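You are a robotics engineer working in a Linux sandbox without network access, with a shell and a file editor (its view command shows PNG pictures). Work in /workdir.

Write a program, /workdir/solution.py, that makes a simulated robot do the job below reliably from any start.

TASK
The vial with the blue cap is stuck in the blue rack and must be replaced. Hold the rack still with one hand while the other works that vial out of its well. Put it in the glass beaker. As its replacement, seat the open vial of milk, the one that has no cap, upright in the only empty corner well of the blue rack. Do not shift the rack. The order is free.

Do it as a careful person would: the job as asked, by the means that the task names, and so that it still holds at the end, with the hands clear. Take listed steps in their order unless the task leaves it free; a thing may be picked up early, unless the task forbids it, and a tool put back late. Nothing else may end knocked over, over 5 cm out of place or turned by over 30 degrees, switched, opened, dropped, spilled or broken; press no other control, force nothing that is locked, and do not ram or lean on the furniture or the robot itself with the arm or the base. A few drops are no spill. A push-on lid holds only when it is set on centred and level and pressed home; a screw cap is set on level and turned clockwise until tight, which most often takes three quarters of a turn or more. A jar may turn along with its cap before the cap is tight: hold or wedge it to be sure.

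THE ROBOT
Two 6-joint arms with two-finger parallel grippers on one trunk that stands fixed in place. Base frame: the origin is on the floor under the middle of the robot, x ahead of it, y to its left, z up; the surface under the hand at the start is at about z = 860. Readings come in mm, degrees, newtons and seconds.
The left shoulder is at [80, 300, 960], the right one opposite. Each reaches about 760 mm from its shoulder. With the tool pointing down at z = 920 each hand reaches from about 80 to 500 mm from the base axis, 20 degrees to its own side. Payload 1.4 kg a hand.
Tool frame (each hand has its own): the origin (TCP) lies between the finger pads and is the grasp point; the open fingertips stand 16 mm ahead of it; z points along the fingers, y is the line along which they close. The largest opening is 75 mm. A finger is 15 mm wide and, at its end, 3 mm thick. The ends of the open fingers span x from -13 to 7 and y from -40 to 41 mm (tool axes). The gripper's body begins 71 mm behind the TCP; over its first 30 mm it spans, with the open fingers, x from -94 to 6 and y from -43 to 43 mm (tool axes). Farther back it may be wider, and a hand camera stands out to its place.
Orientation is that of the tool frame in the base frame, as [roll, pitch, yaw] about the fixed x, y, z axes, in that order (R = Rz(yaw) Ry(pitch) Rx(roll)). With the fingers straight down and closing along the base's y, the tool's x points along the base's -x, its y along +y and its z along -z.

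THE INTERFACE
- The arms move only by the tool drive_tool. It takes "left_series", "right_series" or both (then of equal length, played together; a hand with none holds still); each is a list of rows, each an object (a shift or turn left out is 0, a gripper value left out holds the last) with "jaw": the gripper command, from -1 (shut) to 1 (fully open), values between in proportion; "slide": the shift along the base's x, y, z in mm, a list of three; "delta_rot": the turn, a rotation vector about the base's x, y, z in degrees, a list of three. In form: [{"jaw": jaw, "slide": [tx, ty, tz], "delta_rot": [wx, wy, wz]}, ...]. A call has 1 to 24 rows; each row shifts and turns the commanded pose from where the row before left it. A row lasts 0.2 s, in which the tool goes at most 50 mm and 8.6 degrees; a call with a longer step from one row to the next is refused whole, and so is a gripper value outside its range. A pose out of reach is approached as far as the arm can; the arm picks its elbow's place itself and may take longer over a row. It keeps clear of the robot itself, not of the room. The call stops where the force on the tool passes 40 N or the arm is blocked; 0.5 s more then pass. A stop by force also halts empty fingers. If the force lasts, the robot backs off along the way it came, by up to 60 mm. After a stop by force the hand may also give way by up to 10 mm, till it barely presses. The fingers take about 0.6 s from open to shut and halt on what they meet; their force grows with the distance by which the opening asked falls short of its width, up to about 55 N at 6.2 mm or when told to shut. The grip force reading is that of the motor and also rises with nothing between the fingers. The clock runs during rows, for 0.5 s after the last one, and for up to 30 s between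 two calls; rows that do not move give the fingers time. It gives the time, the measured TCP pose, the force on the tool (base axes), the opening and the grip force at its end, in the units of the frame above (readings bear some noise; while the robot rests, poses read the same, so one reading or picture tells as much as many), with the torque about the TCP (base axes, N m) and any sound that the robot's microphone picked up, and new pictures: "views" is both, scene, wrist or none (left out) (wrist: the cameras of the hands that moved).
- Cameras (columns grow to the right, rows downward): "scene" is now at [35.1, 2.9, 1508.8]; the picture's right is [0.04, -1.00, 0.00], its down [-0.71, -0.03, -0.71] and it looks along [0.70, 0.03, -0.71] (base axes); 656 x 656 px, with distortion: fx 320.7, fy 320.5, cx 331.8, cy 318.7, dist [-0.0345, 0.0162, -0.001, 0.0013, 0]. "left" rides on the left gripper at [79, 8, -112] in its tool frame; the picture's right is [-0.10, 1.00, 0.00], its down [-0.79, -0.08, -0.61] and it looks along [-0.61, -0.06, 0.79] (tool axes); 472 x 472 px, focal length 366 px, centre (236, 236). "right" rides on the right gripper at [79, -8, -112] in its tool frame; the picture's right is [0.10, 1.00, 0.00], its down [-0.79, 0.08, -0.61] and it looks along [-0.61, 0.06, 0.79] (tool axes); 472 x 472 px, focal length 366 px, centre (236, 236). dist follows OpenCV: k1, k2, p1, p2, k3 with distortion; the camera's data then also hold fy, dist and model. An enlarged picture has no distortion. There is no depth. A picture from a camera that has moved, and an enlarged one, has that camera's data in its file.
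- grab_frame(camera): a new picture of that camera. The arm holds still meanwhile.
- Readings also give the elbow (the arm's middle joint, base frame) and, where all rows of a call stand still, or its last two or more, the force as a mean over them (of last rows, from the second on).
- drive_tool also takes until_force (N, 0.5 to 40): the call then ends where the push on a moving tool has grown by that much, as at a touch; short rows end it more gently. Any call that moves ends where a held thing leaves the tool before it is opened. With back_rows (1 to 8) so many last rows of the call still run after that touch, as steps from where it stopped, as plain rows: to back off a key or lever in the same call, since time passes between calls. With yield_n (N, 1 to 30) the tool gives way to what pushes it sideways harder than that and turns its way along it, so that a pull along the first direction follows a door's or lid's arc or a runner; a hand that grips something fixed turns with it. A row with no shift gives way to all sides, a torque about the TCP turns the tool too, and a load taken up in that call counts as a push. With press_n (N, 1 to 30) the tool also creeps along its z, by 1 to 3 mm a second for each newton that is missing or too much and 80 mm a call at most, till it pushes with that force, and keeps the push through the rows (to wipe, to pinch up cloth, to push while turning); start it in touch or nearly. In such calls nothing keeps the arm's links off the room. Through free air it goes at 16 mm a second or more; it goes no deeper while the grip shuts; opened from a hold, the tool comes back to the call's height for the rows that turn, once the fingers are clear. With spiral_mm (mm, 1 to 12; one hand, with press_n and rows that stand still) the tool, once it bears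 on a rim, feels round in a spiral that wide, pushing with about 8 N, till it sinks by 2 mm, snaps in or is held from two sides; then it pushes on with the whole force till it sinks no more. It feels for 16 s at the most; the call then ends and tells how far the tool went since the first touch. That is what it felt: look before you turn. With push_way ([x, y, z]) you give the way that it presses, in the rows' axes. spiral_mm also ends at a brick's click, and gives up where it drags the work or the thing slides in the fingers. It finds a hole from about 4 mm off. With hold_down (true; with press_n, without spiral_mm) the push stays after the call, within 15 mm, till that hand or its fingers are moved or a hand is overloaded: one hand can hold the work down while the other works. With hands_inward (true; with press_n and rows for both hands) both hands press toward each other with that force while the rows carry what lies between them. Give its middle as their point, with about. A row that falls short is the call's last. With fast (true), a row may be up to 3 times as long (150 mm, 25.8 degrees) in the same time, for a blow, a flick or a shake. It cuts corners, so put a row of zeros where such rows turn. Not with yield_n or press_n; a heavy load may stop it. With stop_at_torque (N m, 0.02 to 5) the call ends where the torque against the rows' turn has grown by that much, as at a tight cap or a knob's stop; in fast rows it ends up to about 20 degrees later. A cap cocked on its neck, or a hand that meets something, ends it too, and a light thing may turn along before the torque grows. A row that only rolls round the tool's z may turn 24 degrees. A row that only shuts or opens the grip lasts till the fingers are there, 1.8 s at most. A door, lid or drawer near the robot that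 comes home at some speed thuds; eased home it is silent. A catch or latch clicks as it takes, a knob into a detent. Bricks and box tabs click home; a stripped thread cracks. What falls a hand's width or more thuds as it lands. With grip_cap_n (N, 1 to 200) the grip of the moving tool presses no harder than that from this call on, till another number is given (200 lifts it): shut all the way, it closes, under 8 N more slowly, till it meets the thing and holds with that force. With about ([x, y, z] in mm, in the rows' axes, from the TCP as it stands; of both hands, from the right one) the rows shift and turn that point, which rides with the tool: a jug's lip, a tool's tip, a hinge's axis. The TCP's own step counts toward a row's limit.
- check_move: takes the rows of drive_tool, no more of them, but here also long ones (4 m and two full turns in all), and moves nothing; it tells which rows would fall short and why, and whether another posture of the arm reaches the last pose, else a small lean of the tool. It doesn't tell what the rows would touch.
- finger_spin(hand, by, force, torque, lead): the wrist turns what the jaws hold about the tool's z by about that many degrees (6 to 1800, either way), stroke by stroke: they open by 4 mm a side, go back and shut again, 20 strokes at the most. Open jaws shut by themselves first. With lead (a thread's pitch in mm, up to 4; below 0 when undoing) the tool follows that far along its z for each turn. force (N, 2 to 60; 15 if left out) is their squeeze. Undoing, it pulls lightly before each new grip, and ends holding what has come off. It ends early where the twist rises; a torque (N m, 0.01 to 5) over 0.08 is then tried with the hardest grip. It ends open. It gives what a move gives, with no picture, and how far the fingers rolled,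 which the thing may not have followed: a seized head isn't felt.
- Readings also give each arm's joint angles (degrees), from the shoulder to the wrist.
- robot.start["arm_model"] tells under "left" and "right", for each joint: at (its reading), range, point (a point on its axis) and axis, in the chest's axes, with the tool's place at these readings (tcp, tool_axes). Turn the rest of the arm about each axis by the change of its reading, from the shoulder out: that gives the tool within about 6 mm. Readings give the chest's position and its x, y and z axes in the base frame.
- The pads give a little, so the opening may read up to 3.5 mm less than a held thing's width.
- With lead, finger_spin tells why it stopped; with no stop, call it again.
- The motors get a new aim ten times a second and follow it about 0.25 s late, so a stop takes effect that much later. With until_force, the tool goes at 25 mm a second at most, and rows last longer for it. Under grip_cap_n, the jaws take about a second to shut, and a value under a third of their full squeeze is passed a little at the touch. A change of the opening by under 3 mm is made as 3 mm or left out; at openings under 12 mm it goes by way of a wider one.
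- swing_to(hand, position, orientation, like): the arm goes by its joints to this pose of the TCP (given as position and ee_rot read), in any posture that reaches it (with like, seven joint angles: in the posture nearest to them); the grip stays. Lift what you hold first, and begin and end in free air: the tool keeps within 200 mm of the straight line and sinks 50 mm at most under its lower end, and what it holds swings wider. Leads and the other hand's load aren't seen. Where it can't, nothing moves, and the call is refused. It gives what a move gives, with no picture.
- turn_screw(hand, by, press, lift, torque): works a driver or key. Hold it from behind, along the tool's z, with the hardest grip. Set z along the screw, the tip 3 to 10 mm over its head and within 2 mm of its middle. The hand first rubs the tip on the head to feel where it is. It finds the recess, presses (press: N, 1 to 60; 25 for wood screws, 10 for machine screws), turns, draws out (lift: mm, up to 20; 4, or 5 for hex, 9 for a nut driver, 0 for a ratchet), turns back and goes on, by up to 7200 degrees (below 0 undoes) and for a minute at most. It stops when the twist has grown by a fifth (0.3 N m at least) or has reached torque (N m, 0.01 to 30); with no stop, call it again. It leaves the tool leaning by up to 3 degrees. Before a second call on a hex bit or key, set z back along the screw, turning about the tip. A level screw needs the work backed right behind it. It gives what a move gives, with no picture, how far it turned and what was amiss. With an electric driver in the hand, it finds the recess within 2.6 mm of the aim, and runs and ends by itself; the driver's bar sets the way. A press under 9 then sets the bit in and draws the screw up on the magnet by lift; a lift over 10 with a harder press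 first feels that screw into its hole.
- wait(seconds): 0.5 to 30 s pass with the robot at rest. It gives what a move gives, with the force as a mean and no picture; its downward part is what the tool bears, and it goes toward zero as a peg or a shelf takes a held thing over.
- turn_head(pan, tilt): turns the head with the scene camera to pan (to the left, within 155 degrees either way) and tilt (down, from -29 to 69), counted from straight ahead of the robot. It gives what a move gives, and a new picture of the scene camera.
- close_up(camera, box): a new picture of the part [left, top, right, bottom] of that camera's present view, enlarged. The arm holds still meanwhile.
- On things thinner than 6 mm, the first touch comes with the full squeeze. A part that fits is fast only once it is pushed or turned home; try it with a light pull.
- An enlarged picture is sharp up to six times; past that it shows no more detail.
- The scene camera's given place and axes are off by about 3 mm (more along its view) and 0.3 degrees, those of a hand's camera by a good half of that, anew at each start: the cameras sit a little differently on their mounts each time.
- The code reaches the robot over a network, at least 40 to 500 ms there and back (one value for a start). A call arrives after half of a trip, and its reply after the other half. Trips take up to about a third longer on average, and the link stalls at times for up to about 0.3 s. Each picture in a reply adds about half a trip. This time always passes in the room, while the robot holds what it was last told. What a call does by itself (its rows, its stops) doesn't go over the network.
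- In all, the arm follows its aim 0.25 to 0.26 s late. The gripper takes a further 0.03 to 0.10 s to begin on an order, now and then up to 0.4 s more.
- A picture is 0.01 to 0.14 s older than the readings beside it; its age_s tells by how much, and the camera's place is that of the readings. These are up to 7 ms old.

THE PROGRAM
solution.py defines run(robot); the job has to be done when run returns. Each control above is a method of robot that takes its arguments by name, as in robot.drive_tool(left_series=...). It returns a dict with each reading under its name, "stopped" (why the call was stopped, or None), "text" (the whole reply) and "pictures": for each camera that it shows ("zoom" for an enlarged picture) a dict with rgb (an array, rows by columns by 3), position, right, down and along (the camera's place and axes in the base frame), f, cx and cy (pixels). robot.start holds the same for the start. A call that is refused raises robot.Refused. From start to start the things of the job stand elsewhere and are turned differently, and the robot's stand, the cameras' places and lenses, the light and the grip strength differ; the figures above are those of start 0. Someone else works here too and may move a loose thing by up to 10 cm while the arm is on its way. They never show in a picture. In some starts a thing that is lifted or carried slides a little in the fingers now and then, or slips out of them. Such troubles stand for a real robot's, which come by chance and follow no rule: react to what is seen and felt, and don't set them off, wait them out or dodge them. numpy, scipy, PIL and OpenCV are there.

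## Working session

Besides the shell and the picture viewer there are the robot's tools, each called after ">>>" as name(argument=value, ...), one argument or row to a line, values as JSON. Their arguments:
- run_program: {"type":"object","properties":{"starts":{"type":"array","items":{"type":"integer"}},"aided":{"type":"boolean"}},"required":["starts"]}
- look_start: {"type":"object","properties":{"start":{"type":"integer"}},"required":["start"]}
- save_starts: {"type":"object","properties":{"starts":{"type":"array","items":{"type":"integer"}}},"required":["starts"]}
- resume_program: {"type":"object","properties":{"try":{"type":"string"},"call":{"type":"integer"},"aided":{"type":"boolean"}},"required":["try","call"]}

Start 0 reads:
time: 0.0
left_position: [305.7, 299.7, 886.3]
left_ee_rot: [-179.5, 0.0, 179.9]
left_ft_force: [-0.4, 1.0, -1.1]
left_moment: [-0.03, 0.0, -0.03]
left_finger_gap: 75.1
left_grasp_force: 0.1
left_joint angles: [-0.2, 7.8, 0.0, 118.1, 54.1, 89.5, -0.3]
left_elbow: [116.1, 300.0, 1222.2]
right_position: [397.8, -297.8, 885.2]
right_ee_rot: [179.7, 0.3, -179.4]
right_ft_force: [0.3, 0.6, 0.1]
right_moment: [-0.01, 0.02, 0.0]
right_finger_gap: 75.1
right_grasp_force: 0.0
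right_joint angles: [0.3, 26.7, 0.0, 93.3, 59.8, 89.7, -0.3]
right_elbow: [198.1, -298.9, 1196.1]
chest position: [-0.2, -0.1, 959.8]
chest axes: [[1.0, 0.0, 0.0], [0.0, 1.0, 0.0], [0.0, 0.0, 1.0]]
head pan, tilt: [2.1, 45.2]
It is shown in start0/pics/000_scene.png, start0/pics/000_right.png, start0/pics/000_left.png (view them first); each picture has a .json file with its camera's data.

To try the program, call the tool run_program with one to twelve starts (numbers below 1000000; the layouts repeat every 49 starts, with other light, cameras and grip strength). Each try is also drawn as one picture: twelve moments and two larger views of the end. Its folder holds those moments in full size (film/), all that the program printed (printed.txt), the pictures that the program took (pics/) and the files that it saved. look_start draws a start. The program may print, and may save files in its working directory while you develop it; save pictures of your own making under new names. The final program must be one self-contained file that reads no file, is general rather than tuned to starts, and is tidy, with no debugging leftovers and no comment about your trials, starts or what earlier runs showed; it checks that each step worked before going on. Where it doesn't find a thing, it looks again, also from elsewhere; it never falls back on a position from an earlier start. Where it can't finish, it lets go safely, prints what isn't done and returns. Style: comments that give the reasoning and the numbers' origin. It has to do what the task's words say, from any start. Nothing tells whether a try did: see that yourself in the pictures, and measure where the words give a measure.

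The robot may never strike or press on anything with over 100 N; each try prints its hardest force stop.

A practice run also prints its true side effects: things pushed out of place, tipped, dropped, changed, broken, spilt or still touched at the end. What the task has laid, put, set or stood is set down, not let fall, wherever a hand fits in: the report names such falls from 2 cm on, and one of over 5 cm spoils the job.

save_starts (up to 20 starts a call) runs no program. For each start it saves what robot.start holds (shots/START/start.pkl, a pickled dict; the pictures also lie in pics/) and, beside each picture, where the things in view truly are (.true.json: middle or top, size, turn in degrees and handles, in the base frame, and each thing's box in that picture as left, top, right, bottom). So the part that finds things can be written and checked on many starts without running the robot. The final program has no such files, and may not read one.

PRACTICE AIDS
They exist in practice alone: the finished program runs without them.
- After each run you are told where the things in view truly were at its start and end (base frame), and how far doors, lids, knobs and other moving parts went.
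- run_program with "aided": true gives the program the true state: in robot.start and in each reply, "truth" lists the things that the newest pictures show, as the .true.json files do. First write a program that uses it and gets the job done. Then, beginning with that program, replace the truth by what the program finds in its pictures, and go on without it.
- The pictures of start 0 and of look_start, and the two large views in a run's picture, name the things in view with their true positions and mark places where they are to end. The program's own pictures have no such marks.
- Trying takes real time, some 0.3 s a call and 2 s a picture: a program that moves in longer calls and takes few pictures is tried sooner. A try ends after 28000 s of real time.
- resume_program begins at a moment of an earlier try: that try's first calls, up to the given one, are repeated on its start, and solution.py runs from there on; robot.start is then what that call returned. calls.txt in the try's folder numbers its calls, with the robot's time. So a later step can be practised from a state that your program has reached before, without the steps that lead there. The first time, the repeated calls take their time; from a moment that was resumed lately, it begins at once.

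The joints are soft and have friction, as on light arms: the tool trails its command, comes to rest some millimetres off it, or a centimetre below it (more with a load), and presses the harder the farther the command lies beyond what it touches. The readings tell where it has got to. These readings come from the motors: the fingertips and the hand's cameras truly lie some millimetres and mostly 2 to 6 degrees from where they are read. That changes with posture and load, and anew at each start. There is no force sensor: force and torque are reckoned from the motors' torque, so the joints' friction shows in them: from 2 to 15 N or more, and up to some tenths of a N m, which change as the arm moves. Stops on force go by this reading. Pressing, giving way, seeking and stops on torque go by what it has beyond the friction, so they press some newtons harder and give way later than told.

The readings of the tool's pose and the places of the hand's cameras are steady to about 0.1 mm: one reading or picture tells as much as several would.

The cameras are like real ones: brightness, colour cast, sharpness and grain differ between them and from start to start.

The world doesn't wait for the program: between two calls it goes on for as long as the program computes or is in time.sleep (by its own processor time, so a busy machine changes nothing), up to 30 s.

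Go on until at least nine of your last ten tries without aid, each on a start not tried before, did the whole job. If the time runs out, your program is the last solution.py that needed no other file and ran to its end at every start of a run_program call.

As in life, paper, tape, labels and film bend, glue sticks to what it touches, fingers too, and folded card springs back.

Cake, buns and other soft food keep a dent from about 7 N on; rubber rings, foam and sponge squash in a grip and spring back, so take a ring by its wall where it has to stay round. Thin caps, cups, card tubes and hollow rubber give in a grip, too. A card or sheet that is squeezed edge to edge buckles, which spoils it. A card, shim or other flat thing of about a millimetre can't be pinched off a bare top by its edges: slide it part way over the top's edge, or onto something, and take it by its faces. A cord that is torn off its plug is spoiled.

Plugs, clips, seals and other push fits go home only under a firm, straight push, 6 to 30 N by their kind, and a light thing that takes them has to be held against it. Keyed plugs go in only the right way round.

```bash
cd /workdir; ls -laR . | head -50; cat start0/pics/*.json; nproc; free -g; python3 -c "import cv2, numpy, scipy, sys; print(cv2.__version__, numpy.__version__, scipy.__version__, sys.version)"
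```

```text
.:
total 16
drwxr-xr-x  4 agent agent 4096 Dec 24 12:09 .
drwxr-xr-x 22 root  root  4096 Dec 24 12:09 ..
drwxr-xr-x  2 agent agent 4096 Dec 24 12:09 pics
drwxr-xr-x  3 agent agent 4096 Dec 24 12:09 start0

./pics:
total 8
drwxr-xr-x 2 agent agent 4096 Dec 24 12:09 .
drwxr-xr-x 4 agent agent 4096 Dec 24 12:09 ..

./start0:
total 12
drwxr-xr-x 3 agent agent 4096 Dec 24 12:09 .
drwxr-xr-x 4 agent agent 4096 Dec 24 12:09 ..
drwxr-xr-x 2 agent agent 4096 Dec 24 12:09 pics

./start0/pics:
total 1036
drwxr-xr-x 2 agent agent   4096 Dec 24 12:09 .
drwxr-xr-x 3 agent agent   4096 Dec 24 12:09 ..
-rw-r--r-- 1 agent agent    196 Jan  1  1970 000_left.json
-rw-r--r-- 1 agent agent 224826 Jan  1  1970 000_left.png
-rw-r--r-- 1 agent agent    193 Jan  1  1970 000_right.json
-rw-r--r-- 1 agent agent 276540 Jan  1  1970 000_right.png
-rw-r--r-- 1 agent agent    270 Jan  1  1970 000_scene.json
-rw-r--r-- 1 agent agent 534575 Jan  1  1970 000_scene.png
{"position": [227.4, 309.4, 998.6], "right": [0.098, 0.9952, -0.0098], "down": [0.7867, -0.0714, 0.6131], "along": [0.6094, -0.0678, -0.7899], "f": 365.5, "cx": 236.0, "cy": 236.0, "age_s": 0.036}{"position": [319.0, -306.2, 997.0], "right": [-0.1094, 0.994, 0.0033], "down": [0.7833, 0.0841, 0.6159], "along": [0.6119, 0.07, -0.7878], "f": 365.5, "cx": 236.0, "cy": 236.0, "age_s": 0.018}{"position": [35.1, 2.9, 1508.8], "right": [0.0358, -0.9994, 0.0], "down": [-0.7086, -0.0254, -0.7052], "along": [0.7047, 0.0252, -0.709], "f": 320.7, "cx": 331.8, "cy": 318.7, "fy": 320.5, "dist": [-0.0345, 0.0162, -0.001, 0.0013, 0], "model": "radial", "age_s": 0.043}2
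               total        used        free      shared  buff/cache   available
Mem:               3           0           3           0           0           3
Swap:              0           0           0
4.12.0 2.3.5 1.16.1 3.13.15 (main, Aug  5 2026, 12:25:43) [GCC 15.3.0]
```

View /workdir/start0/pics/000_scene.png

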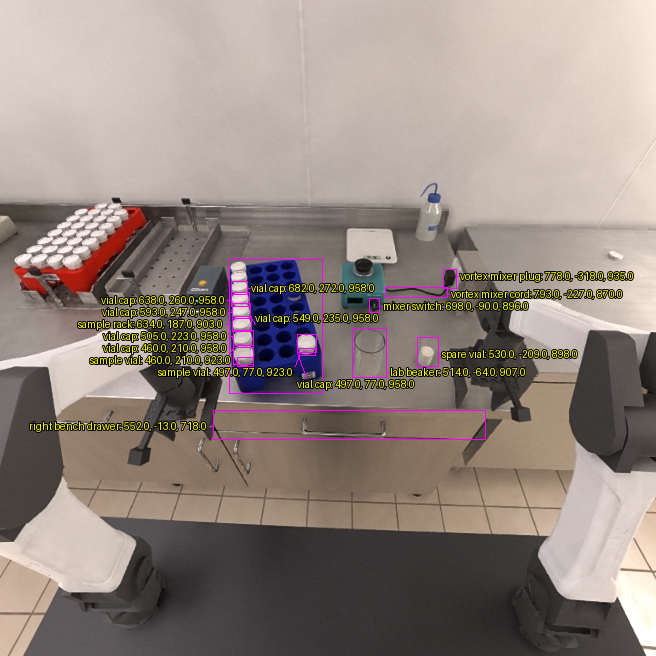

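View /workdir/start0/pics/000_right.png

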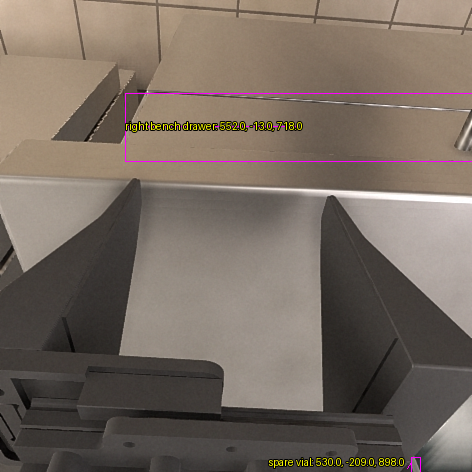

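View /workdir/start0/pics/000_left.png

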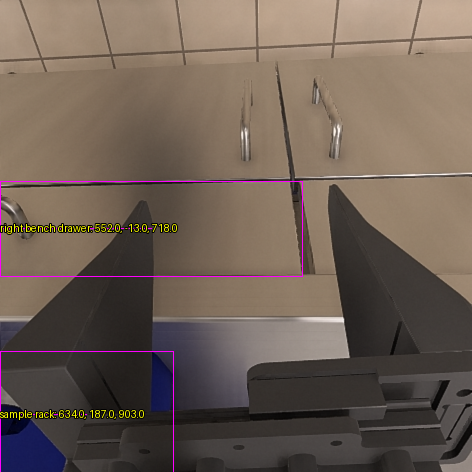

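>>> save_starts(
  starts=[0,1,2,3,4,5,6,7,8,9,10,11,12,13,14,15,16,17,18,19],
)

```text
shots/0: start.pkl, pics/000_scene.true.json, pics/000_right.true.json, pics/000_left.true.json
shots/1: start.pkl, pics/000_scene.true.json, pics/000_right.true.json, pics/000_left.true.json
shots/2: start.pkl, pics/000_scene.true.json, pics/000_right.true.json, pics/000_left.true.json
shots/3: start.pkl, pics/000_scene.true.json, pics/000_right.true.json, pics/000_left.true.json
shots/4: start.pkl, pics/000_scene.true.json, pics/000_right.true.json, pics/000_left.true.json
shots/5: start.pkl, pics/000_scene.true.json, pics/000_right.true.json, pics/000_left.true.json
shots/6: start.pkl, pics/000_scene.true.json, pics/000_right.true.json, pics/000_left.true.json
shots/7: start.pkl, pics/000_scene.true.json, pics/000_right.true.json, pics/000_left.true.json
shots/8: start.pkl, pics/000_scene.true.json, pics/000_right.true.json, pics/000_left.true.json
shots/9: start.pkl, pics/000_scene.true.json, pics/000_right.true.json, pics/000_left.true.json
shots/10: start.pkl, pics/000_scene.true.json, pics/000_right.true.json, pics/000_left.true.json
shots/11: start.pkl, pics/000_scene.true.json, pics/000_right.true.json, pics/000_left.true.json
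shots/12: start.pkl, pics/000_scene.true.json, pics/000_right.true.json, pics/000_left.true.json
shots/13: start.pkl, pics/000_scene.true.json, pics/000_right.true.json, pics/000_left.true.json
shots/14: start.pkl, pics/000_scene.true.json, pics/000_right.true.json, pics/000_left.true.json
shots/15: start.pkl, pics/000_scene.true.json, pics/000_right.true.json, pics/000_left.true.json
shots/16: start.pkl, pics/000_scene.true.json, pics/000_right.true.json, pics/000_left.true.json
shots/17: start.pkl, pics/000_scene.true.json, pics/000_right.true.json, pics/000_left.true.json
shots/18: start.pkl, pics/000_scene.true.json, pics/000_right.true.json, pics/000_left.true.json
shots/19: start.pkl, pics/000_scene.true.json, pics/000_right.true.json, pics/000_left.true.json
```

>>> look_start(
  start=1,
)

```text
time: 0.0
left_position: [299.6, 244.1, 885.0]
left_ee_rot: [-179.6, 0.2, -179.9]
left_ft_force: [0.2, -0.7, -0.2]
left_moment: [0.0, 0.01, -0.01]
left_finger_gap: 75.0
left_grasp_force: 0.1
left_joint angles: [10.9, 7.6, 0.0, 118.6, 53.6, 89.6, 11.0]
left_elbow: [114.1, 290.0, 1221.9]
right_position: [396.0, -302.6, 884.7]
right_ee_rot: [-179.6, -0.2, -179.9]
right_ft_force: [-0.6, -0.6, 0.1]
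right_moment: [-0.01, -0.02, 0.05]
right_finger_gap: 75.0
right_grasp_force: 0.1
right_joint angles: [-0.2, 26.7, 0.0, 93.4, 60.1, 90.4, -0.3]
right_elbow: [199.1, -299.8, 1196.2]
chest position: [0.2, -0.1, 959.9]
chest axes: [[1.0, 0.0, 0.0], [0.0, 1.0, 0.0], [0.0, 0.0, 1.0]]
head pan, tilt: [9.8, 48.5]
pictures: runs/002_start1/pics/000_scene.png, runs/002_start1/pics/000_right.png, runs/002_start1/pics/000_left.png
```

```bash
cd /workdir; ls shots/0 shots/0/pics; python3 - <<'E'
import pickle, json
s=pickle.load(open('shots/0/start.pkl','rb'))
for k,v in s.items():
    if k=='pictures':
        for c,p in v.items():
            print(c,{kk:(vv.shape if hasattr(vv,'shape') else vv) for kk,vv in p.items()})
    else: print(k,repr(v))
print(open('shots/0/pics/000_scene.true.json').read())
E
```

```text
shots/0:
pics
start.pkl

shots/0/pics:
000_left.json
000_left.png
000_left.true.json
000_right.json
000_right.png
000_right.true.json
000_scene.json
000_scene.png
000_scene.true.json
stopped None
text 'time: 0.0\nleft_position: [305.7, 299.7, 886.3]\nleft_ee_rot: [-179.5, 0.0, 179.9]\nleft_ft_force: [-0.4, 1.0, -1.1]\nleft_moment: [-0.03, 0.0, -0.03]\nleft_finger_gap: 75.1\nleft_grasp_force: 0.1\nleft_joint angles: [-0.2, 7.8, 0.0, 118.1, 54.1, 89.5, -0.3]\nleft_elbow: [116.1, 300.0, 1222.2]\nright_position: [397.8, -297.8, 885.2]\nright_ee_rot: [179.7, 0.3, -179.4]\nright_ft_force: [0.3, 0.6, 0.1]\nright_moment: [-0.01, 0.02, 0.0]\nright_finger_gap: 75.1\nright_grasp_force: 0.0\nright_joint angles: [0.3, 26.7, 0.0, 93.3, 59.8, 89.7, -0.3]\nright_elbow: [198.1, -298.9, 1196.1]\nchest position: [-0.2, -0.1, 959.8]\nchest axes: [[1.0, 0.0, 0.0], [0.0, 1.0, 0.0], [0.0, 0.0, 1.0]]\nhead pan, tilt: [2.1, 45.2]'
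time 0.0
left_position [305.7, 299.7, 886.3]
left_ee_rot [-179.5, 0.0, 179.9]
left_ft_force [-0.4, 1.0, -1.1]
left_moment [-0.03, 0.0, -0.03]
left_finger_gap 75.1
left_grasp_force 0.1
left_joint angles [-0.2, 7.8, 0.0, 118.1, 54.1, 89.5, -0.3]
left_elbow [116.1, 300.0, 1222.2]
right_position [397.8, -297.8, 885.2]
right_ee_rot [179.7, 0.3, -179.4]
right_ft_force [0.3, 0.6, 0.1]
right_moment [-0.01, 0.02, 0.0]
right_finger_gap 75.1
right_grasp_force 0.0
right_joint angles [0.3, 26.7, 0.0, 93.3, 59.8, 89.7, -0.3]
right_elbow [198.1, -298.9, 1196.1]
chest position [-0.2, -0.1, 959.8]
chest axes [[1.0, 0.0, 0.0], [0.0, 1.0, 0.0], [0.0, 0.0, 1.0]]
head pan, tilt [2.1, 45.2]
scene {'position': (3,), 'right': (3,), 'down': (3,), 'along': (3,), 'f': 320.7, 'cx': 331.8, 'cy': 318.7, 'fy': 320.5, 'dist': (5,), 'model': 'radial', 'age_s': 0.043, 'rgb': (656, 656, 3)}
right {'position': (3,), 'right': (3,), 'down': (3,), 'along': (3,), 'f': 365.5, 'cx': 236.0, 'cy': 236.0, 'age_s': 0.018, 'rgb': (472, 472, 3)}
left {'position': (3,), 'right': (3,), 'down': (3,), 'along': (3,), 'f': 365.5, 'cx': 236.0, 'cy': 236.0, 'age_s': 0.036, 'rgb': (472, 472, 3)}
arm_model {'left': {'at': [-0.21, 7.81, 0.0, 118.08, 54.07, 89.53, -0.3], 'range': [[-148.0, 173.0], [-88.0, 118.0], [0.0, 0.0], [2.0, 175.0], [-88.0, 88.0], [2.0, 178.0], [-118.0, 118.0]], 'point': [[60.0, 300.0, -40.9], [80.0, 300.0, 0.0], [80.0, 300.0, 0.0], [115.9, 300.2, 261.5], [349.5, 301.0, 166.5], [389.1, 301.2, 92.6], [349.6, 300.8, 57.2]], 'axis': [[0.0, 0.0, -1.0], [-0.0037, 1.0, 0.0], [0.0, 0.0, 0.0], [-0.0037, 1.0, 0.0], [-0.0037, 1.0, 0.0], [1.0, 0.0037, 0.0007], [-0.0007, 0.0082, 1.0]], 'slides': [False, False, False, False, False, False, False], 'tcp': [305.7, 299.8, -73.8], 'tool_axes': [[-1.0, 0.0015, -0.0008], [0.0015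, 1.0, -0.0082], [0.0007, -0.0082, -1.0]]}, 'right': {'at': [0.3, 26.65, 0.0, 93.27, 59.78, 89.71, -0.33], 'range': [[-148.0, 173.0], [-88.0, 118.0], [0.0, 0.0], [2.0, 175.0], [-88.0, 88.0], [2.0, 178.0], [-118.0, 118.0]], 'point': [[60.0, -300.0, -40.9], [80.0, -299.9, 0.0], [80.0, -299.9, 0.0], [198.4, -299.3, 235.9], [440.7, -298.0, 165.7], [480.6, -297.8, 91.9], [441.2, -297.8, 56.4]], 'axis': [[0.0, 0.0, 1.0], [-0.0052, 1.0, 0.0], [0.0, 0.0, 0.0], [-0.0052, 1.0, 0.0], [-0.0052, 1.0, 0.0], [-1.0, -0.0052, -0.0051], [0.0051, 0.005, -1.0]], 'slides': [False, False, False, False, False, False, False], 'tcp': [397.9, -297.7, -74.8], 'tool_axes': [[-0.9999, -0.011, -0.0052], [-0.011, 0.9999, 0.005], [0.0051, 0.005, -1.0]]}}
{"time_s": 0.0, "things": [{"name": "sample rack", "centre": [634.0, 187.0, 903.0], "size": [390.0, 200.0, 86.0], "yaw": 16.0, "tilt": 0, "foot_top_z": [860.0, 946.0], "box": [229, 259, 322, 393]}, {"name": "lab beaker", "centre": [514.0, -64.0, 907.0], "size": [75.0, 71.0, 95.0], "yaw": -163.0, "tilt": 0, "foot_top_z": [860.0, 955.0], "box": [352, 328, 386, 377]}, {"name": "spare vial", "centre": [530.0, -209.0, 898.0], "size": [35.0, 35.0, 76.0], "yaw": -66.0, "tilt": 0, "foot_top_z": [860.0, 936.0], "box": [417, 337, 438, 366]}, {"name": "sample vial", "centre": [460.0, 210.0, 923.0], "size": [35.0, 35.0, 76.0], "yaw": 106.0, "tilt": 0, "foot_top_z": [885.0, 961.0], "box": [237, 357, 253, 366]}, {"name": "vial cap", "centre": [460.0, 210.0, 958.0], "size": [42.0, 42.0, 14.0], "yaw": 106.0, "tilt": 0, "foot_top_z": [951.0, 965.0], "box": [233, 345, 253, 364]}, {"name": "vial cap", "centre": [505.0, 223.0, 958.0], "size": [42.0, 42.0, 14.0], "yaw": 106.0, "tilt": 0, "foot_top_z": [951.0, 965.0], "box": [233, 330, 253, 347]}, {"name": "vial cap", "centre":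 [549.0, 235.0, 958.0], "size": [42.0, 42.0, 14.0], "yaw": 106.0, "tilt": 0, "foot_top_z": [951.0, 965.0], "box": [232, 316, 251, 331]}, {"name": "sample vial", "centre": [497.0, 77.0, 923.0], "size": [35.0, 35.0, 76.0], "yaw": 106.0, "tilt": 0, "foot_top_z": [885.0, 961.0], "box": [299, 348, 315, 355]}, {"name": "vial cap", "centre": [593.0, 247.0, 958.0], "size": [42.0, 42.0, 14.0], "yaw": 106.0, "tilt": 0, "foot_top_z": [951.0, 965.0], "box": [232, 303, 250, 318]}, {"name": "vial cap", "centre": [497.0, 77.0, 958.0], "size": [42.0, 42.0, 14.0], "yaw": 106.0, "tilt": 0, "foot_top_z": [951.0, 965.0], "box": [297, 334, 316, 352]}, {"name": "vial cap", "centre": [638.0, 260.0, 958.0], "size": [42.0, 42.0, 14.0], "yaw": 106.0, "tilt": 0, "foot_top_z": [951.0, 965.0], "box": [231, 292, 249, 306]}, {"name": "right bench drawer", "centre": [552.0, -13.0, 718.0], "handles": [[388.0, -13.0, 740.0]], "moves": "slides", "axis": [-1.0, 0.0, 0.0], "now": 0.0, "shut_open": [0.0, 360.0], "box": [213, 410, 485, 439]}, {"name": "mixer switch", "centre": [698.0, -90.0, 896.0], "handles": [[691.0, -90.0, 896.0]], "moves": "turns", "axis": [1.0, 0.0, 0.0], "pivot": [708.0, -90.0, 896.0], "now": 0.0, "shut_open": [0.0, 60.0], "box": [369, 298, 379, 312]}, {"name": "vortex mixer plug", "centre": [778.0, -318.0, 935.0], "size": [36.0, 40.0, 43.0], "yaw": 180.0, "tilt": 90, "foot_top_z": [915.0, 955.0], "box": [443, 269, 456, 288]}, {"name": "vial cap", "centre": [682.0, 272.0, 958.0], "size": [42.0, 42.0, 14.0], "yaw": 106.0, "tilt": 0, "foot_top_z": [951.0, 965.0], "box": [231, 281, 247, 294]}, {"name": "vortex mixer cord", "centre": [793.0, -227.0, 870.0], "corners": [[798.0, -123.0, 880.0], [779.0, -308.0, 884.0], [779.0, -309.0, 891.0], [798.0, -123.0, 880.0]], "top_z": 905.0, "box": [385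, 287, 447, 297]}]}
```

View /workdir/runs/002_start1/pics/000_scene.png

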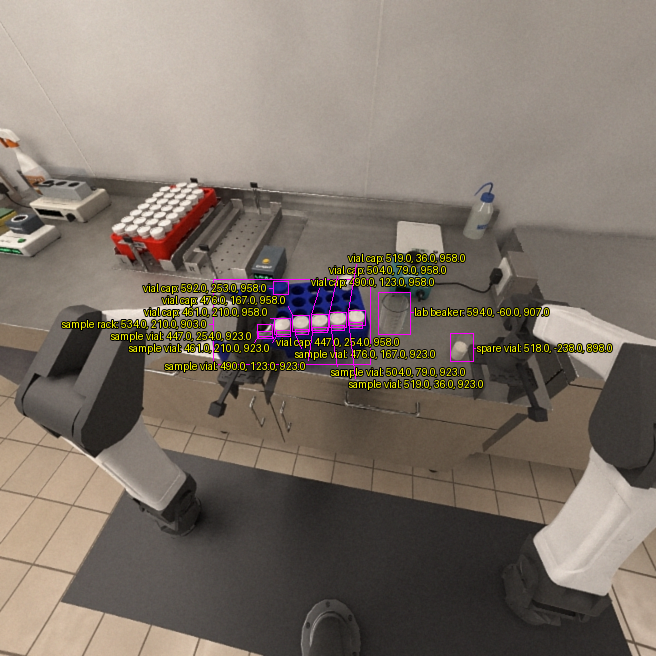

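>>> save_starts(
  starts=[20,21,22,23,24,25,26,27,28,29,30,31,32,33,34,35,36,37,38,39],
)

```text
shots/20: start.pkl, pics/000_scene.true.json, pics/000_right.true.json, pics/000_left.true.json
shots/21: start.pkl, pics/000_scene.true.json, pics/000_right.true.json, pics/000_left.true.json
shots/22: start.pkl, pics/000_scene.true.json, pics/000_right.true.json, pics/000_left.true.json
shots/23: start.pkl, pics/000_scene.true.json, pics/000_right.true.json, pics/000_left.true.json
shots/24: start.pkl, pics/000_scene.true.json, pics/000_right.true.json, pics/000_left.true.json
shots/25: start.pkl, pics/000_scene.true.json, pics/000_right.true.json, pics/000_left.true.json
shots/26: start.pkl, pics/000_scene.true.json, pics/000_right.true.json, pics/000_left.true.json
shots/27: start.pkl, pics/000_scene.true.json, pics/000_right.true.json, pics/000_left.true.json
shots/28: start.pkl, pics/000_scene.true.json, pics/000_right.true.json, pics/000_left.true.json
shots/29: start.pkl, pics/000_scene.true.json, pics/000_right.true.json, pics/000_left.true.json
shots/30: start.pkl, pics/000_scene.true.json, pics/000_right.true.json, pics/000_left.true.json
shots/31: start.pkl, pics/000_scene.true.json, pics/000_right.true.json, pics/000_left.true.json
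start 32: the simulator could not run this start; take another
shots/33: start.pkl, pics/000_scene.true.json, pics/000_right.true.json, pics/000_left.true.json
shots/34: start.pkl, pics/000_scene.true.json, pics/000_right.true.json, pics/000_left.true.json
shots/35: start.pkl, pics/000_scene.true.json, pics/000_right.true.json, pics/000_left.true.json
shots/36: start.pkl, pics/000_scene.true.json, pics/000_right.true.json, pics/000_left.true.json
shots/37: start.pkl, pics/000_scene.true.json, pics/000_right.true.json, pics/000_left.true.json
shots/38: start.pkl, pics/000_scene.true.json, pics/000_right.true.json, pics/000_left.true.json
shots/39: start.pkl, pics/000_scene.true.json, pics/000_right.true.json, pics/000_left.true.json
```

>>> save_starts(
  starts=[40,41,42,43,44,45,46,47,48],
)

```text
shots/40: start.pkl, pics/000_scene.true.json, pics/000_right.true.json, pics/000_left.true.json
shots/41: start.pkl, pics/000_scene.true.json, pics/000_right.true.json, pics/000_left.true.json
shots/42: start.pkl, pics/000_scene.true.json, pics/000_right.true.json, pics/000_left.true.json
shots/43: start.pkl, pics/000_scene.true.json, pics/000_right.true.json, pics/000_left.true.json
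shots/44: start.pkl, pics/000_scene.true.json, pics/000_right.true.json, pics/000_left.true.json
shots/45: start.pkl, pics/000_scene.true.json, pics/000_right.true.json, pics/000_left.true.json
shots/46: start.pkl, pics/000_scene.true.json, pics/000_right.true.json, pics/000_left.true.json
shots/47: start.pkl, pics/000_scene.true.json, pics/000_right.true.json, pics/000_left.true.json
shots/48: start.pkl, pics/000_scene.true.json, pics/000_right.true.json, pics/000_left.true.json
```

```bash
cd /workdir; mkdir -p dev; cat > dev/tab.py <<'E'
import pickle, json, numpy as np, cv2
for i in range(49):
    s=pickle.load(open(f'shots/{i}/start.pkl','rb'))
    t=json.load(open(f'shots/{i}/pics/000_scene.true.json'))['things']
    def g(n): return [x for x in t if x['name']==n]
    r=g('sample rack'); b=g('lab beaker'); v=g('spare vial')
    f=lambda x:(x[0]['centre'],x[0].get('yaw'),x[0]['size']) if x else None
    print(i,f(r),f(b),f(v)[0] if v else None,len(g('vial cap')),s['head pan, tilt'],s['left_position'],s['right_position'], sorted(set(x['name'] for x in t)-{'sample rack','lab beaker','spare vial','vial cap','sample vial','right bench drawer','mixer switch','vortex mixer plug','vortex mixer cord'}))
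E
python3 dev/tab.py
cat > dev/mont.py <<'E'
import pickle, json, numpy as np, cv2, sys
ids=[int(a) for a in sys.argv[2:]]
ims=[]
for i in ids:
    s=pickle.load(open(f'shots/{i}/start.pkl','rb'))
    im=s['pictures']['scene']['rgb'][200:440,160:520,::-1]
    im=cv2.resize(im,None,fx=1.8,fy=1.8,interpolation=cv2.INTER_CUBIC)
    cv2.putText(im,str(i),(5,25),0,0.8,(0,0,255),2)
    ims.append(im)
while len(ims)%3: ims.append(ims[0]*0)
cv2.imwrite(sys.argv[1],np.vstack([np.hstack(ims[k:k+3]) for k in range(0,len(ims),3)]))
E
python3 dev/mont.py dev/m1.png 0 1 2 3 4 5 6 7 8 9 10 11
```

```text
0 ([634.0, 187.0, 903.0], 16.0, [390.0, 200.0, 86.0]) ([514.0, -64.0, 907.0], -163.0, [75.0, 71.0, 95.0]) [530.0, -209.0, 898.0] 7 [2.1, 45.2] [305.7, 299.7, 886.3] [397.8, -297.8, 885.2] []
1 ([534.0, 210.0, 903.0], 108.0, [390.0, 200.0, 86.0]) ([594.0, -60.0, 907.0], -82.0, [75.0, 71.0, 95.0]) [518.0, -238.0, 898.0] 7 [9.8, 48.5] [299.6, 244.1, 885.0] [396.0, -302.6, 884.7] []
2 ([647.0, 193.0, 903.0], -6.0, [390.0, 200.0, 86.0]) ([550.0, -121.0, 907.0], 22.0, [75.0, 71.0, 95.0]) [459.0, -215.0, 898.0] 5 [4.0, 40.1] [302.6, 301.7, 887.9] [398.1, -301.9, 885.7] []
3 ([564.0, 126.0, 903.0], -1.0, [390.0, 200.0, 86.0]) ([618.0, -194.0, 907.0], -138.0, [75.0, 71.0, 95.0]) [585.0, 56.0, 923.0] 7 [0.8, 45.7] [397.5, 301.1, 885.7] [397.8, -297.3, 885.3] ['tray 5 rack front left well']
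4 ([526.0, 285.0, 903.0], -101.0, [390.0, 200.0, 86.0]) ([623.0, -88.0, 907.0], -116.0, [75.0, 71.0, 95.0]) [539.0, -120.0, 898.0] 6 [15.7, 49.9] [307.1, 300.1, 886.9] [399.8, -299.6, 886.2] ['tray 5 rack front left well']
5 ([711.0, 167.0, 903.0], 180.0, [390.0, 200.0, 86.0]) ([571.0, -247.0, 907.0], -126.0, [75.0, 71.0, 95.0]) [507.0, -89.0, 898.0] 6 [3.3, 45.5] [396.5, 299.6, 887.7] [397.0, -298.4, 884.4] ['count button', 'right bay front latch', 'tray 5 rack front left well']
6 ([713.0, 125.0, 903.0], 170.0, [390.0, 200.0, 86.0]) ([600.0, -318.0, 907.0], -137.0, [75.0, 71.0, 95.0]) [481.0, -144.0, 898.0] 6 [-9.8, 40.8] [399.0, 299.8, 886.8] [397.7, -299.9, 885.6] ['count button', 'middle bench drawer', 'right bay front latch']
7 ([557.0, 199.0, 903.0], -93.0, [390.0, 200.0, 86.0]) ([685.0, -290.0, 907.0], -58.0, [75.0, 71.0, 95.0]) [583.0, -105.0, 898.0] 6 [6.3, 54.2] [306.2, 300.3, 884.3] [396.1, -297.9, 884.0] []
8 ([556.0, 228.0, 903.0], -25.0, [390.0, 200.0, 86.0]) ([619.0, -242.0, 907.0], -88.0, [75.0, 71.0, 95.0]) [506.0, -92.0, 898.0] 5 [8.9, 56.7] [238.2, 460.4, 1034.0] [398.6, -297.4, 885.4] []
9 ([498.0, 207.0, 903.0], -73.0, [390.0, 200.0, 86.0]) ([457.0, -96.0, 907.0], 162.0, [75.0, 71.0, 95.0]) [505.0, -285.0, 898.0] 5 [9.0, 51.4] [237.9, 460.7, 1033.9] [396.8, -297.4, 885.4] []
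10 ([542.0, 160.0, 903.0], 180.0, [390.0, 200.0, 86.0]) ([527.0, -261.0, 907.0], -175.0, [75.0, 71.0, 95.0]) [548.0, -54.0, 898.0] 7 [-6.8, 62.7] [379.8, 410.8, 886.6] [306.7, -300.3, 884.6] ['count button', 'middle bench drawer', 'right bay front latch']
11 ([526.0, 164.0, 903.0], -93.0, [390.0, 200.0, 86.0]) ([521.0, -163.0, 907.0], -88.0, [75.0, 71.0, 95.0]) [439.0, -78.0, 898.0] 6 [8.3, 56.4] [307.8, 300.0, 885.5] [398.2, -297.1, 885.1] []
12 ([509.0, 150.0, 903.0], 103.0, [390.0, 200.0, 86.0]) ([600.0, -276.0, 907.0], -170.0, [75.0, 71.0, 95.0]) [498.0, -108.0, 898.0] 6 [9.8, 52.5] [378.4, 408.5, 886.3] [394.4, -300.1, 885.2] ['tray 5 rack front left well']
13 ([585.0, 127.0, 903.0], 19.0, [390.0, 200.0, 86.0]) ([575.0, -257.0, 907.0], -121.0, [75.0, 71.0, 95.0]) [429.0, -140.0, 898.0] 10 [-2.8, 46.9] [398.9, 299.1, 887.0] [398.7, -299.8, 886.0] []
14 ([551.0, 196.0, 903.0], -10.0, [390.0, 200.0, 86.0]) ([601.0, -258.0, 907.0], 45.0, [75.0, 71.0, 95.0]) [528.0, -128.0, 898.0] 6 [4.2, 54.2] [380.4, 409.8, 886.0] [397.3, -300.4, 885.1] []
15 ([583.0, 106.0, 903.0], 75.0, [390.0, 200.0, 86.0]) ([713.0, -282.0, 907.0], 159.0, [75.0, 71.0, 95.0]) [517.0, -240.0, 898.0] 6 [-2.1, 51.3] [394.4, 300.9, 889.4] [397.2, -297.7, 884.0] []
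16 ([602.0, 202.0, 903.0], 84.0, [390.0, 200.0, 86.0]) ([623.0, -111.0, 907.0], -5.0, [75.0, 71.0, 95.0]) [466.0, -151.0, 898.0] 7 [6.6, 43.4] [393.7, 303.1, 889.8] [397.7, -300.0, 884.6] []
17 ([566.0, 186.0, 903.0], -169.0, [390.0, 200.0, 86.0]) ([640.0, -20.0, 907.0], -88.0, [75.0, 71.0, 95.0]) [436.0, -10.0, 898.0] 7 [10.5, 45.8] [378.3, 409.0, 886.2] [396.6, -302.8, 884.7] ['middle bench drawer', 'right bay front latch']
18 ([519.0, 145.0, 903.0], 113.0, [390.0, 200.0, 86.0]) ([592.0, -164.0, 907.0], 69.0, [75.0, 71.0, 95.0]) [451.0, -327.0, 898.0] 6 [1.2, 59.2] [379.2, 407.6, 884.7] [306.5, -300.2, 884.8] ['middle bench drawer', 'tray 5 rack front left well']
19 ([553.0, 157.0, 903.0], 94.0, [390.0, 200.0, 86.0]) ([593.0, -159.0, 907.0], -99.0, [75.0, 71.0, 95.0]) [473.0, -174.0, 898.0] 6 [10.1, 41.4] [303.0, 298.7, 892.9] [394.7, -301.1, 885.3] []
20 ([569.0, 169.0, 903.0], -89.0, [390.0, 200.0, 86.0]) ([625.0, -255.0, 907.0], -61.0, [75.0, 71.0, 95.0]) [525.0, -174.0, 898.0] 5 [5.9, 40.8] [305.3, 300.3, 885.3] [396.7, -299.7, 885.2] ['tray 5 rack front left well']
21 ([528.0, 158.0, 903.0], -104.0, [390.0, 200.0, 86.0]) ([570.0, -124.0, 907.0], 11.0, [75.0, 71.0, 95.0]) [515.0, -307.0, 898.0] 5 [3.9, 56.4] [307.3, 300.2, 886.5] [399.2, -298.1, 885.5] []
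22 ([555.0, 251.0, 903.0], 103.0, [390.0, 200.0, 86.0]) ([634.0, -181.0, 907.0], -134.0, [75.0, 71.0, 95.0]) [432.0, -59.0, 898.0] 7 [15.9, 58.1] [305.9, 298.0, 885.4] [396.9, -303.0, 884.9] []
23 ([579.0, 125.0, 903.0], 151.0, [390.0, 200.0, 86.0]) ([724.0, -312.0, 907.0], -158.0, [75.0, 71.0, 95.0]) [595.0, -134.0, 898.0] 6 [2.4, 48.9] [307.2, 300.8, 886.6] [398.8, -299.9, 885.6] []
24 ([588.0, 254.0, 903.0], 96.0, [390.0, 200.0, 86.0]) ([640.0, -191.0, 907.0], -64.0, [75.0, 71.0, 95.0]) [551.0, -298.0, 898.0] 6 [6.7, 56.7] [305.6, 300.7, 885.8] [398.0, -300.3, 885.4] []
25 ([604.0, 93.0, 903.0], 89.0, [390.0, 200.0, 86.0]) ([652.0, -223.0, 907.0], -31.0, [75.0, 71.0, 95.0]) [555.0, -259.0, 898.0] 6 [2.3, 44.6] [396.8, 299.6, 884.6] [396.1, -297.6, 883.9] []
26 ([550.0, 198.0, 905.0], 78.0, [390.0, 200.0, 86.0]) ([515.0, -195.0, 907.0], -15.0, [75.0, 71.0, 95.0]) [633.0, -149.0, 898.0] 7 [7.7, 43.2] [308.0, 298.3, 886.7] [398.8, -299.6, 885.7] []
27 ([480.0, 244.0, 903.0], 76.0, [390.0, 200.0, 86.0]) ([503.0, -89.0, 907.0], 142.0, [75.0, 71.0, 95.0]) [470.0, -222.0, 898.0] 7 [11.6, 50.2] [294.1, 378.5, 885.3] [306.6, -302.2, 884.6] []
28 ([584.0, 111.0, 903.0], -169.0, [390.0, 200.0, 86.0]) ([615.0, -292.0, 907.0], 95.0, [75.0, 71.0, 95.0]) [548.0, 174.0, 923.0] 7 [-1.3, 47.1] [397.2, 301.9, 886.8] [399.1, -300.0, 885.9] ['count button']
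29 ([503.0, 134.0, 903.0], 86.0, [390.0, 200.0, 86.0]) ([526.0, -279.0, 907.0], -83.0, [75.0, 71.0, 95.0]) [556.0, -193.0, 898.0] 6 [3.0, 45.9] [305.9, 301.8, 884.5] [304.9, -301.7, 884.1] []
30 ([538.0, 304.0, 903.0], -88.0, [390.0, 200.0, 86.0]) ([606.0, -143.0, 907.0], 54.0, [75.0, 71.0, 95.0]) [489.0, -129.0, 898.0] 7 [12.2, 51.1] [307.9, 300.2, 885.3] [397.4, -298.2, 885.3] ['tray 5 rack front left well']
31 ([615.0, 177.0, 903.0], 179.0, [390.0, 200.0, 86.0]) ([510.0, -154.0, 907.0], 52.0, [75.0, 71.0, 95.0]) [410.0, -121.0, 898.0] 6 [10.1, 55.9] [306.2, 299.9, 886.7] [398.6, -300.2, 885.9] ['count button', 'vortex mixer']Traceback (most recent call last):
  File "/workdir/dev/tab.py", line 3, in <module>
    s=pickle.load(open(f'shots/{i}/start.pkl','rb'))
                  ~~~~^^^^^^^^^^^^^^^^^^^^^^^^^^^^^
FileNotFoundError: [Errno 2] No such file or directory: 'shots/32/start.pkl'
```

View /workdir/dev/m1.png

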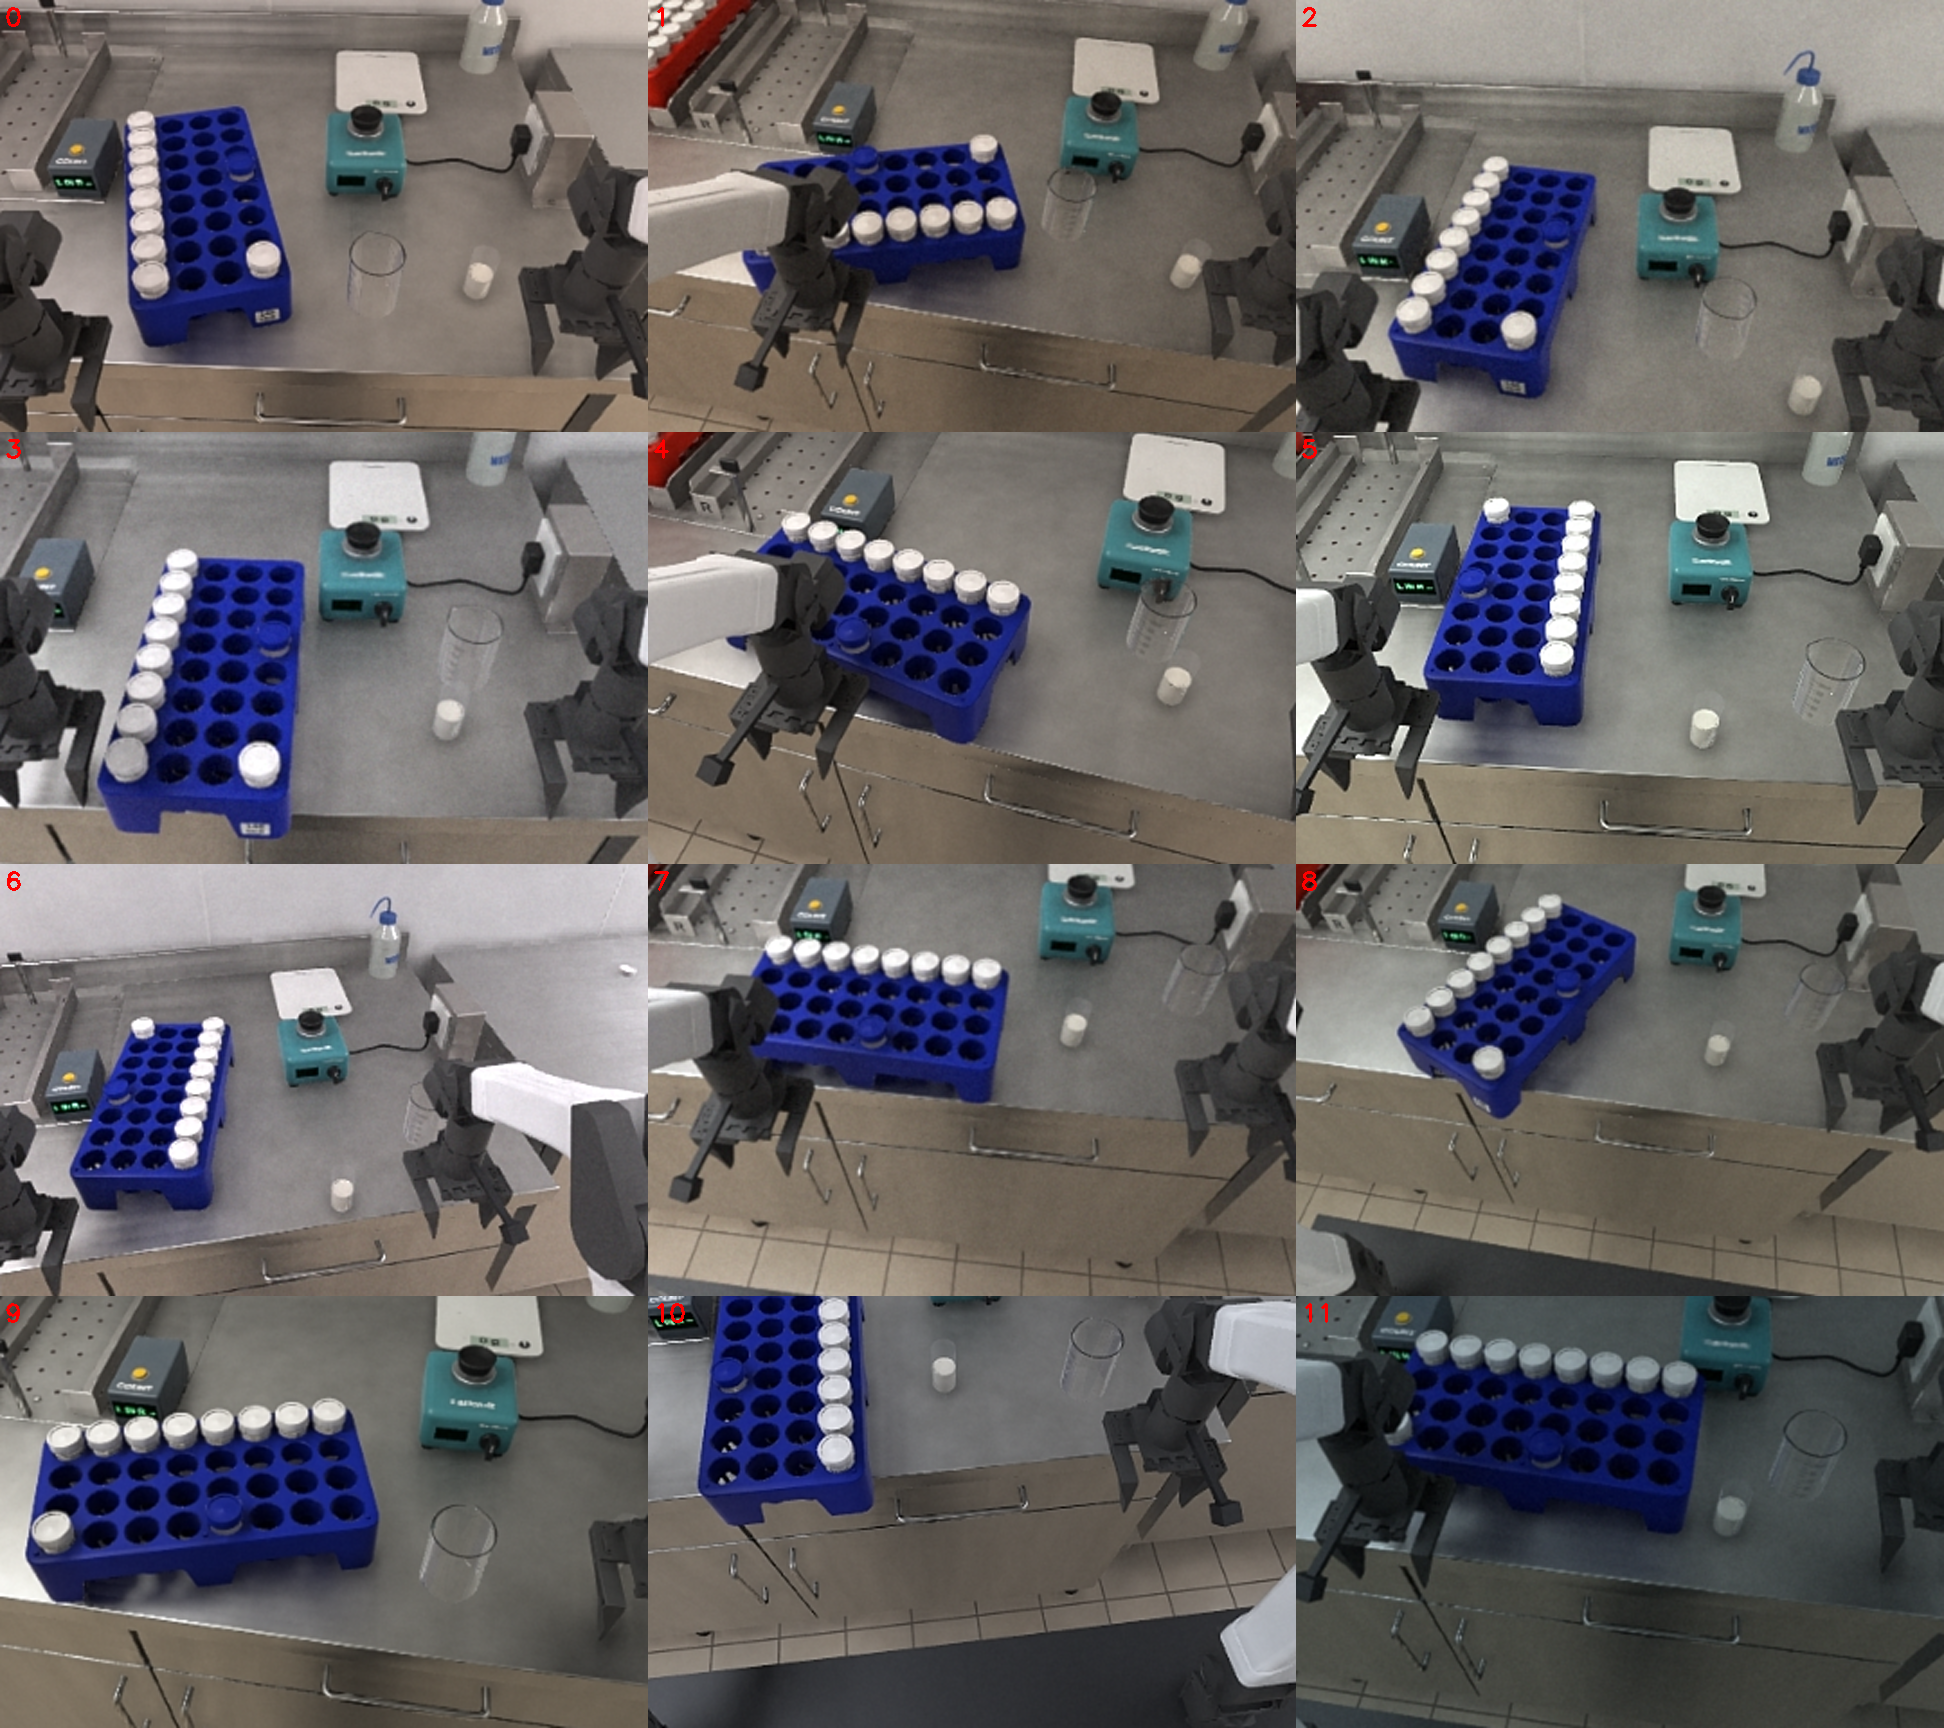

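```bash
cd /workdir; sed -i 's/for i in range(49):/for i in [k for k in range(49) if k!=32]:/' dev/tab.py; python3 dev/tab.py | tail -16; python3 dev/mont.py dev/m2.png 12 13 14 15 16 17 18 19 20 21 22 23;python3 dev/mont.py dev/m3.png 24 25 26 27 28 29 30 31 33 34 35 36; python3 dev/mont.py dev/m4.png 37 38 39 40 41 42 43 44 45 46 47 48; python3 - <<'E'
import json,numpy as np
for i in (3,13,28,17):
    t=json.load(open(f'shots/{i}/pics/000_scene.true.json'))['things']
    r=[x for x in t if x['name']=='sample rack'][0]
    a=np.radians(r['yaw']);R=np.array([[np.cos(a),np.sin(a)],[-np.sin(a),np.cos(a)]])
    print(i)
    for x in t:
        if 'vial' in x['name'] or 'well' in x['name']: print('  ',x['name'],np.round(R@(np.array(x['centre'][:2])-r['centre'][:2])),x.get('size'),x.get('foot_top_z'),x.get('tilt'))
E
```

```text
33 ([626.0, 136.0, 903.0], 178.0, [390.0, 200.0, 86.0]) ([636.0, -260.0, 907.0], 62.0, [75.0, 71.0, 95.0]) [606.0, 206.0, 923.0] 6 [0.0, 48.6] [307.3, 298.2, 885.2] [396.4, -301.0, 884.2] []
34 ([498.0, 159.0, 903.0], -81.0, [390.0, 200.0, 86.0]) ([535.0, -200.0, 907.0], 45.0, [75.0, 71.0, 95.0]) [416.0, -262.0, 898.0] 4 [6.1, 60.9] [235.8, 459.4, 1034.4] [498.3, -301.0, 888.6] ['mixer cup', 'vortex mixer']
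35 ([497.0, 215.0, 903.0], -67.0, [390.0, 200.0, 86.0]) ([519.0, -273.0, 907.0], -29.0, [75.0, 71.0, 95.0]) [474.0, -71.0, 898.0] 6 [6.7, 48.7] [237.5, 463.0, 1034.7] [303.4, -299.8, 884.8] []
36 ([610.0, 173.0, 903.0], 91.0, [390.0, 200.0, 86.0]) ([661.0, -234.0, 907.0], -108.0, [75.0, 71.0, 95.0]) [470.0, -332.0, 898.0] 7 [-1.1, 51.5] [396.8, 303.1, 885.2] [305.8, -300.0, 884.5] []
37 ([556.0, 148.0, 903.0], -98.0, [390.0, 200.0, 86.0]) ([526.0, -297.0, 907.0], 47.0, [75.0, 71.0, 95.0]) [594.0, -159.0, 898.0] 6 [2.8, 38.9] [306.0, 298.5, 884.9] [305.4, -299.9, 884.2] []
38 ([540.0, 205.0, 902.0], -91.0, [390.0, 200.0, 86.0]) ([674.0, -58.0, 907.0], -33.0, [75.0, 71.0, 95.0]) [558.0, -163.0, 898.0] 7 [4.8, 42.3] [305.7, 297.8, 885.1] [399.1, -299.6, 884.6] []
39 ([627.0, 237.0, 903.0], -79.0, [390.0, 200.0, 86.0]) ([641.0, -62.0, 907.0], 165.0, [75.0, 71.0, 95.0]) [499.0, -239.0, 898.0] 7 [7.4, 49.2] [397.1, 299.7, 885.0] [307.5, -300.4, 884.5] ['tray 5 rack front left well']
40 ([547.0, 125.0, 903.0], 2.0, [390.0, 200.0, 86.0]) ([720.0, -290.0, 907.0], 65.0, [75.0, 71.0, 95.0]) [417.0, -145.0, 898.0] 9 [-2.3, 48.2] [397.0, 303.2, 885.6] [399.7, -297.6, 885.3] ['tray 5 rack front left well']
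41 ([651.0, 157.0, 903.0], -166.0, [390.0, 200.0, 86.0]) ([677.0, -232.0, 907.0], -92.0, [75.0, 71.0, 95.0]) [440.0, -147.0, 898.0] 6 [2.8, 42.3] [398.5, 302.0, 884.7] [398.6, -300.0, 886.7] ['count button', 'right bay front latch']
42 ([542.0, 88.0, 903.0], 174.0, [390.0, 200.0, 86.0]) ([589.0, -144.0, 907.0], 77.0, [75.0, 71.0, 95.0]) [492.0, -175.0, 898.0] 6 [8.9, 47.2] [397.2, 300.7, 886.6] [398.0, -297.2, 885.5] ['count button', 'right bay front latch']
43 ([569.0, 97.0, 903.0], 88.0, [390.0, 200.0, 86.0]) ([698.0, -333.0, 907.0], 2.0, [75.0, 71.0, 95.0]) [514.0, -208.0, 898.0] 6 [3.3, 47.1] [305.8, 299.6, 885.0] [398.3, -299.3, 884.9] []
44 ([573.0, 182.0, 903.0], 155.0, [390.0, 200.0, 86.0]) ([567.0, -246.0, 907.0], 85.0, [75.0, 71.0, 95.0]) [437.0, -246.0, 898.0] 6 [7.6, 47.6] [294.4, 376.5, 884.7] [306.6, -300.6, 884.5] ['middle bench drawer']
45 ([606.0, 135.0, 903.0], -173.0, [390.0, 200.0, 86.0]) ([619.0, -288.0, 907.0], 44.0, [75.0, 71.0, 95.0]) [611.0, -105.0, 898.0] 8 [-6.6, 49.4] [396.8, 302.5, 886.3] [398.6, -300.7, 884.8] ['count button']
46 ([551.0, 182.0, 903.0], 89.0, [390.0, 200.0, 86.0]) ([595.0, -249.0, 907.0], -129.0, [75.0, 71.0, 95.0]) [630.0, -156.0, 898.0] 6 [4.1, 40.0] [305.1, 297.2, 887.7] [399.0, -299.3, 885.7] []
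47 ([566.0, 112.0, 903.0], 176.0, [390.0, 200.0, 86.0]) ([583.0, -284.0, 907.0], 144.0, [75.0, 71.0, 95.0]) [620.0, -168.0, 898.0] 7 [-10.4, 45.2] [397.3, 303.0, 886.4] [396.7, -300.5, 885.3] ['count button', 'right bay front latch']
48 ([504.0, 186.0, 903.0], 92.0, [390.0, 200.0, 86.0]) ([496.0, -177.0, 907.0], -104.0, [75.0, 71.0, 95.0]) [528.0, -328.0, 898.0] 7 [2.7, 47.8] [295.2, 244.4, 887.5] [397.8, -299.5, 885.0] []
3
   spare vial [ 22. -70.] [35.0, 35.0, 76.0] [885.0, 961.0] 0
   spare vial [ -39. -287.] [35.0, 35.0, 76.0] [860.0, 936.0] 0Traceback (most recent call last):
  File "<stdin>", line 8, in <module>
KeyError: 'centre'
```

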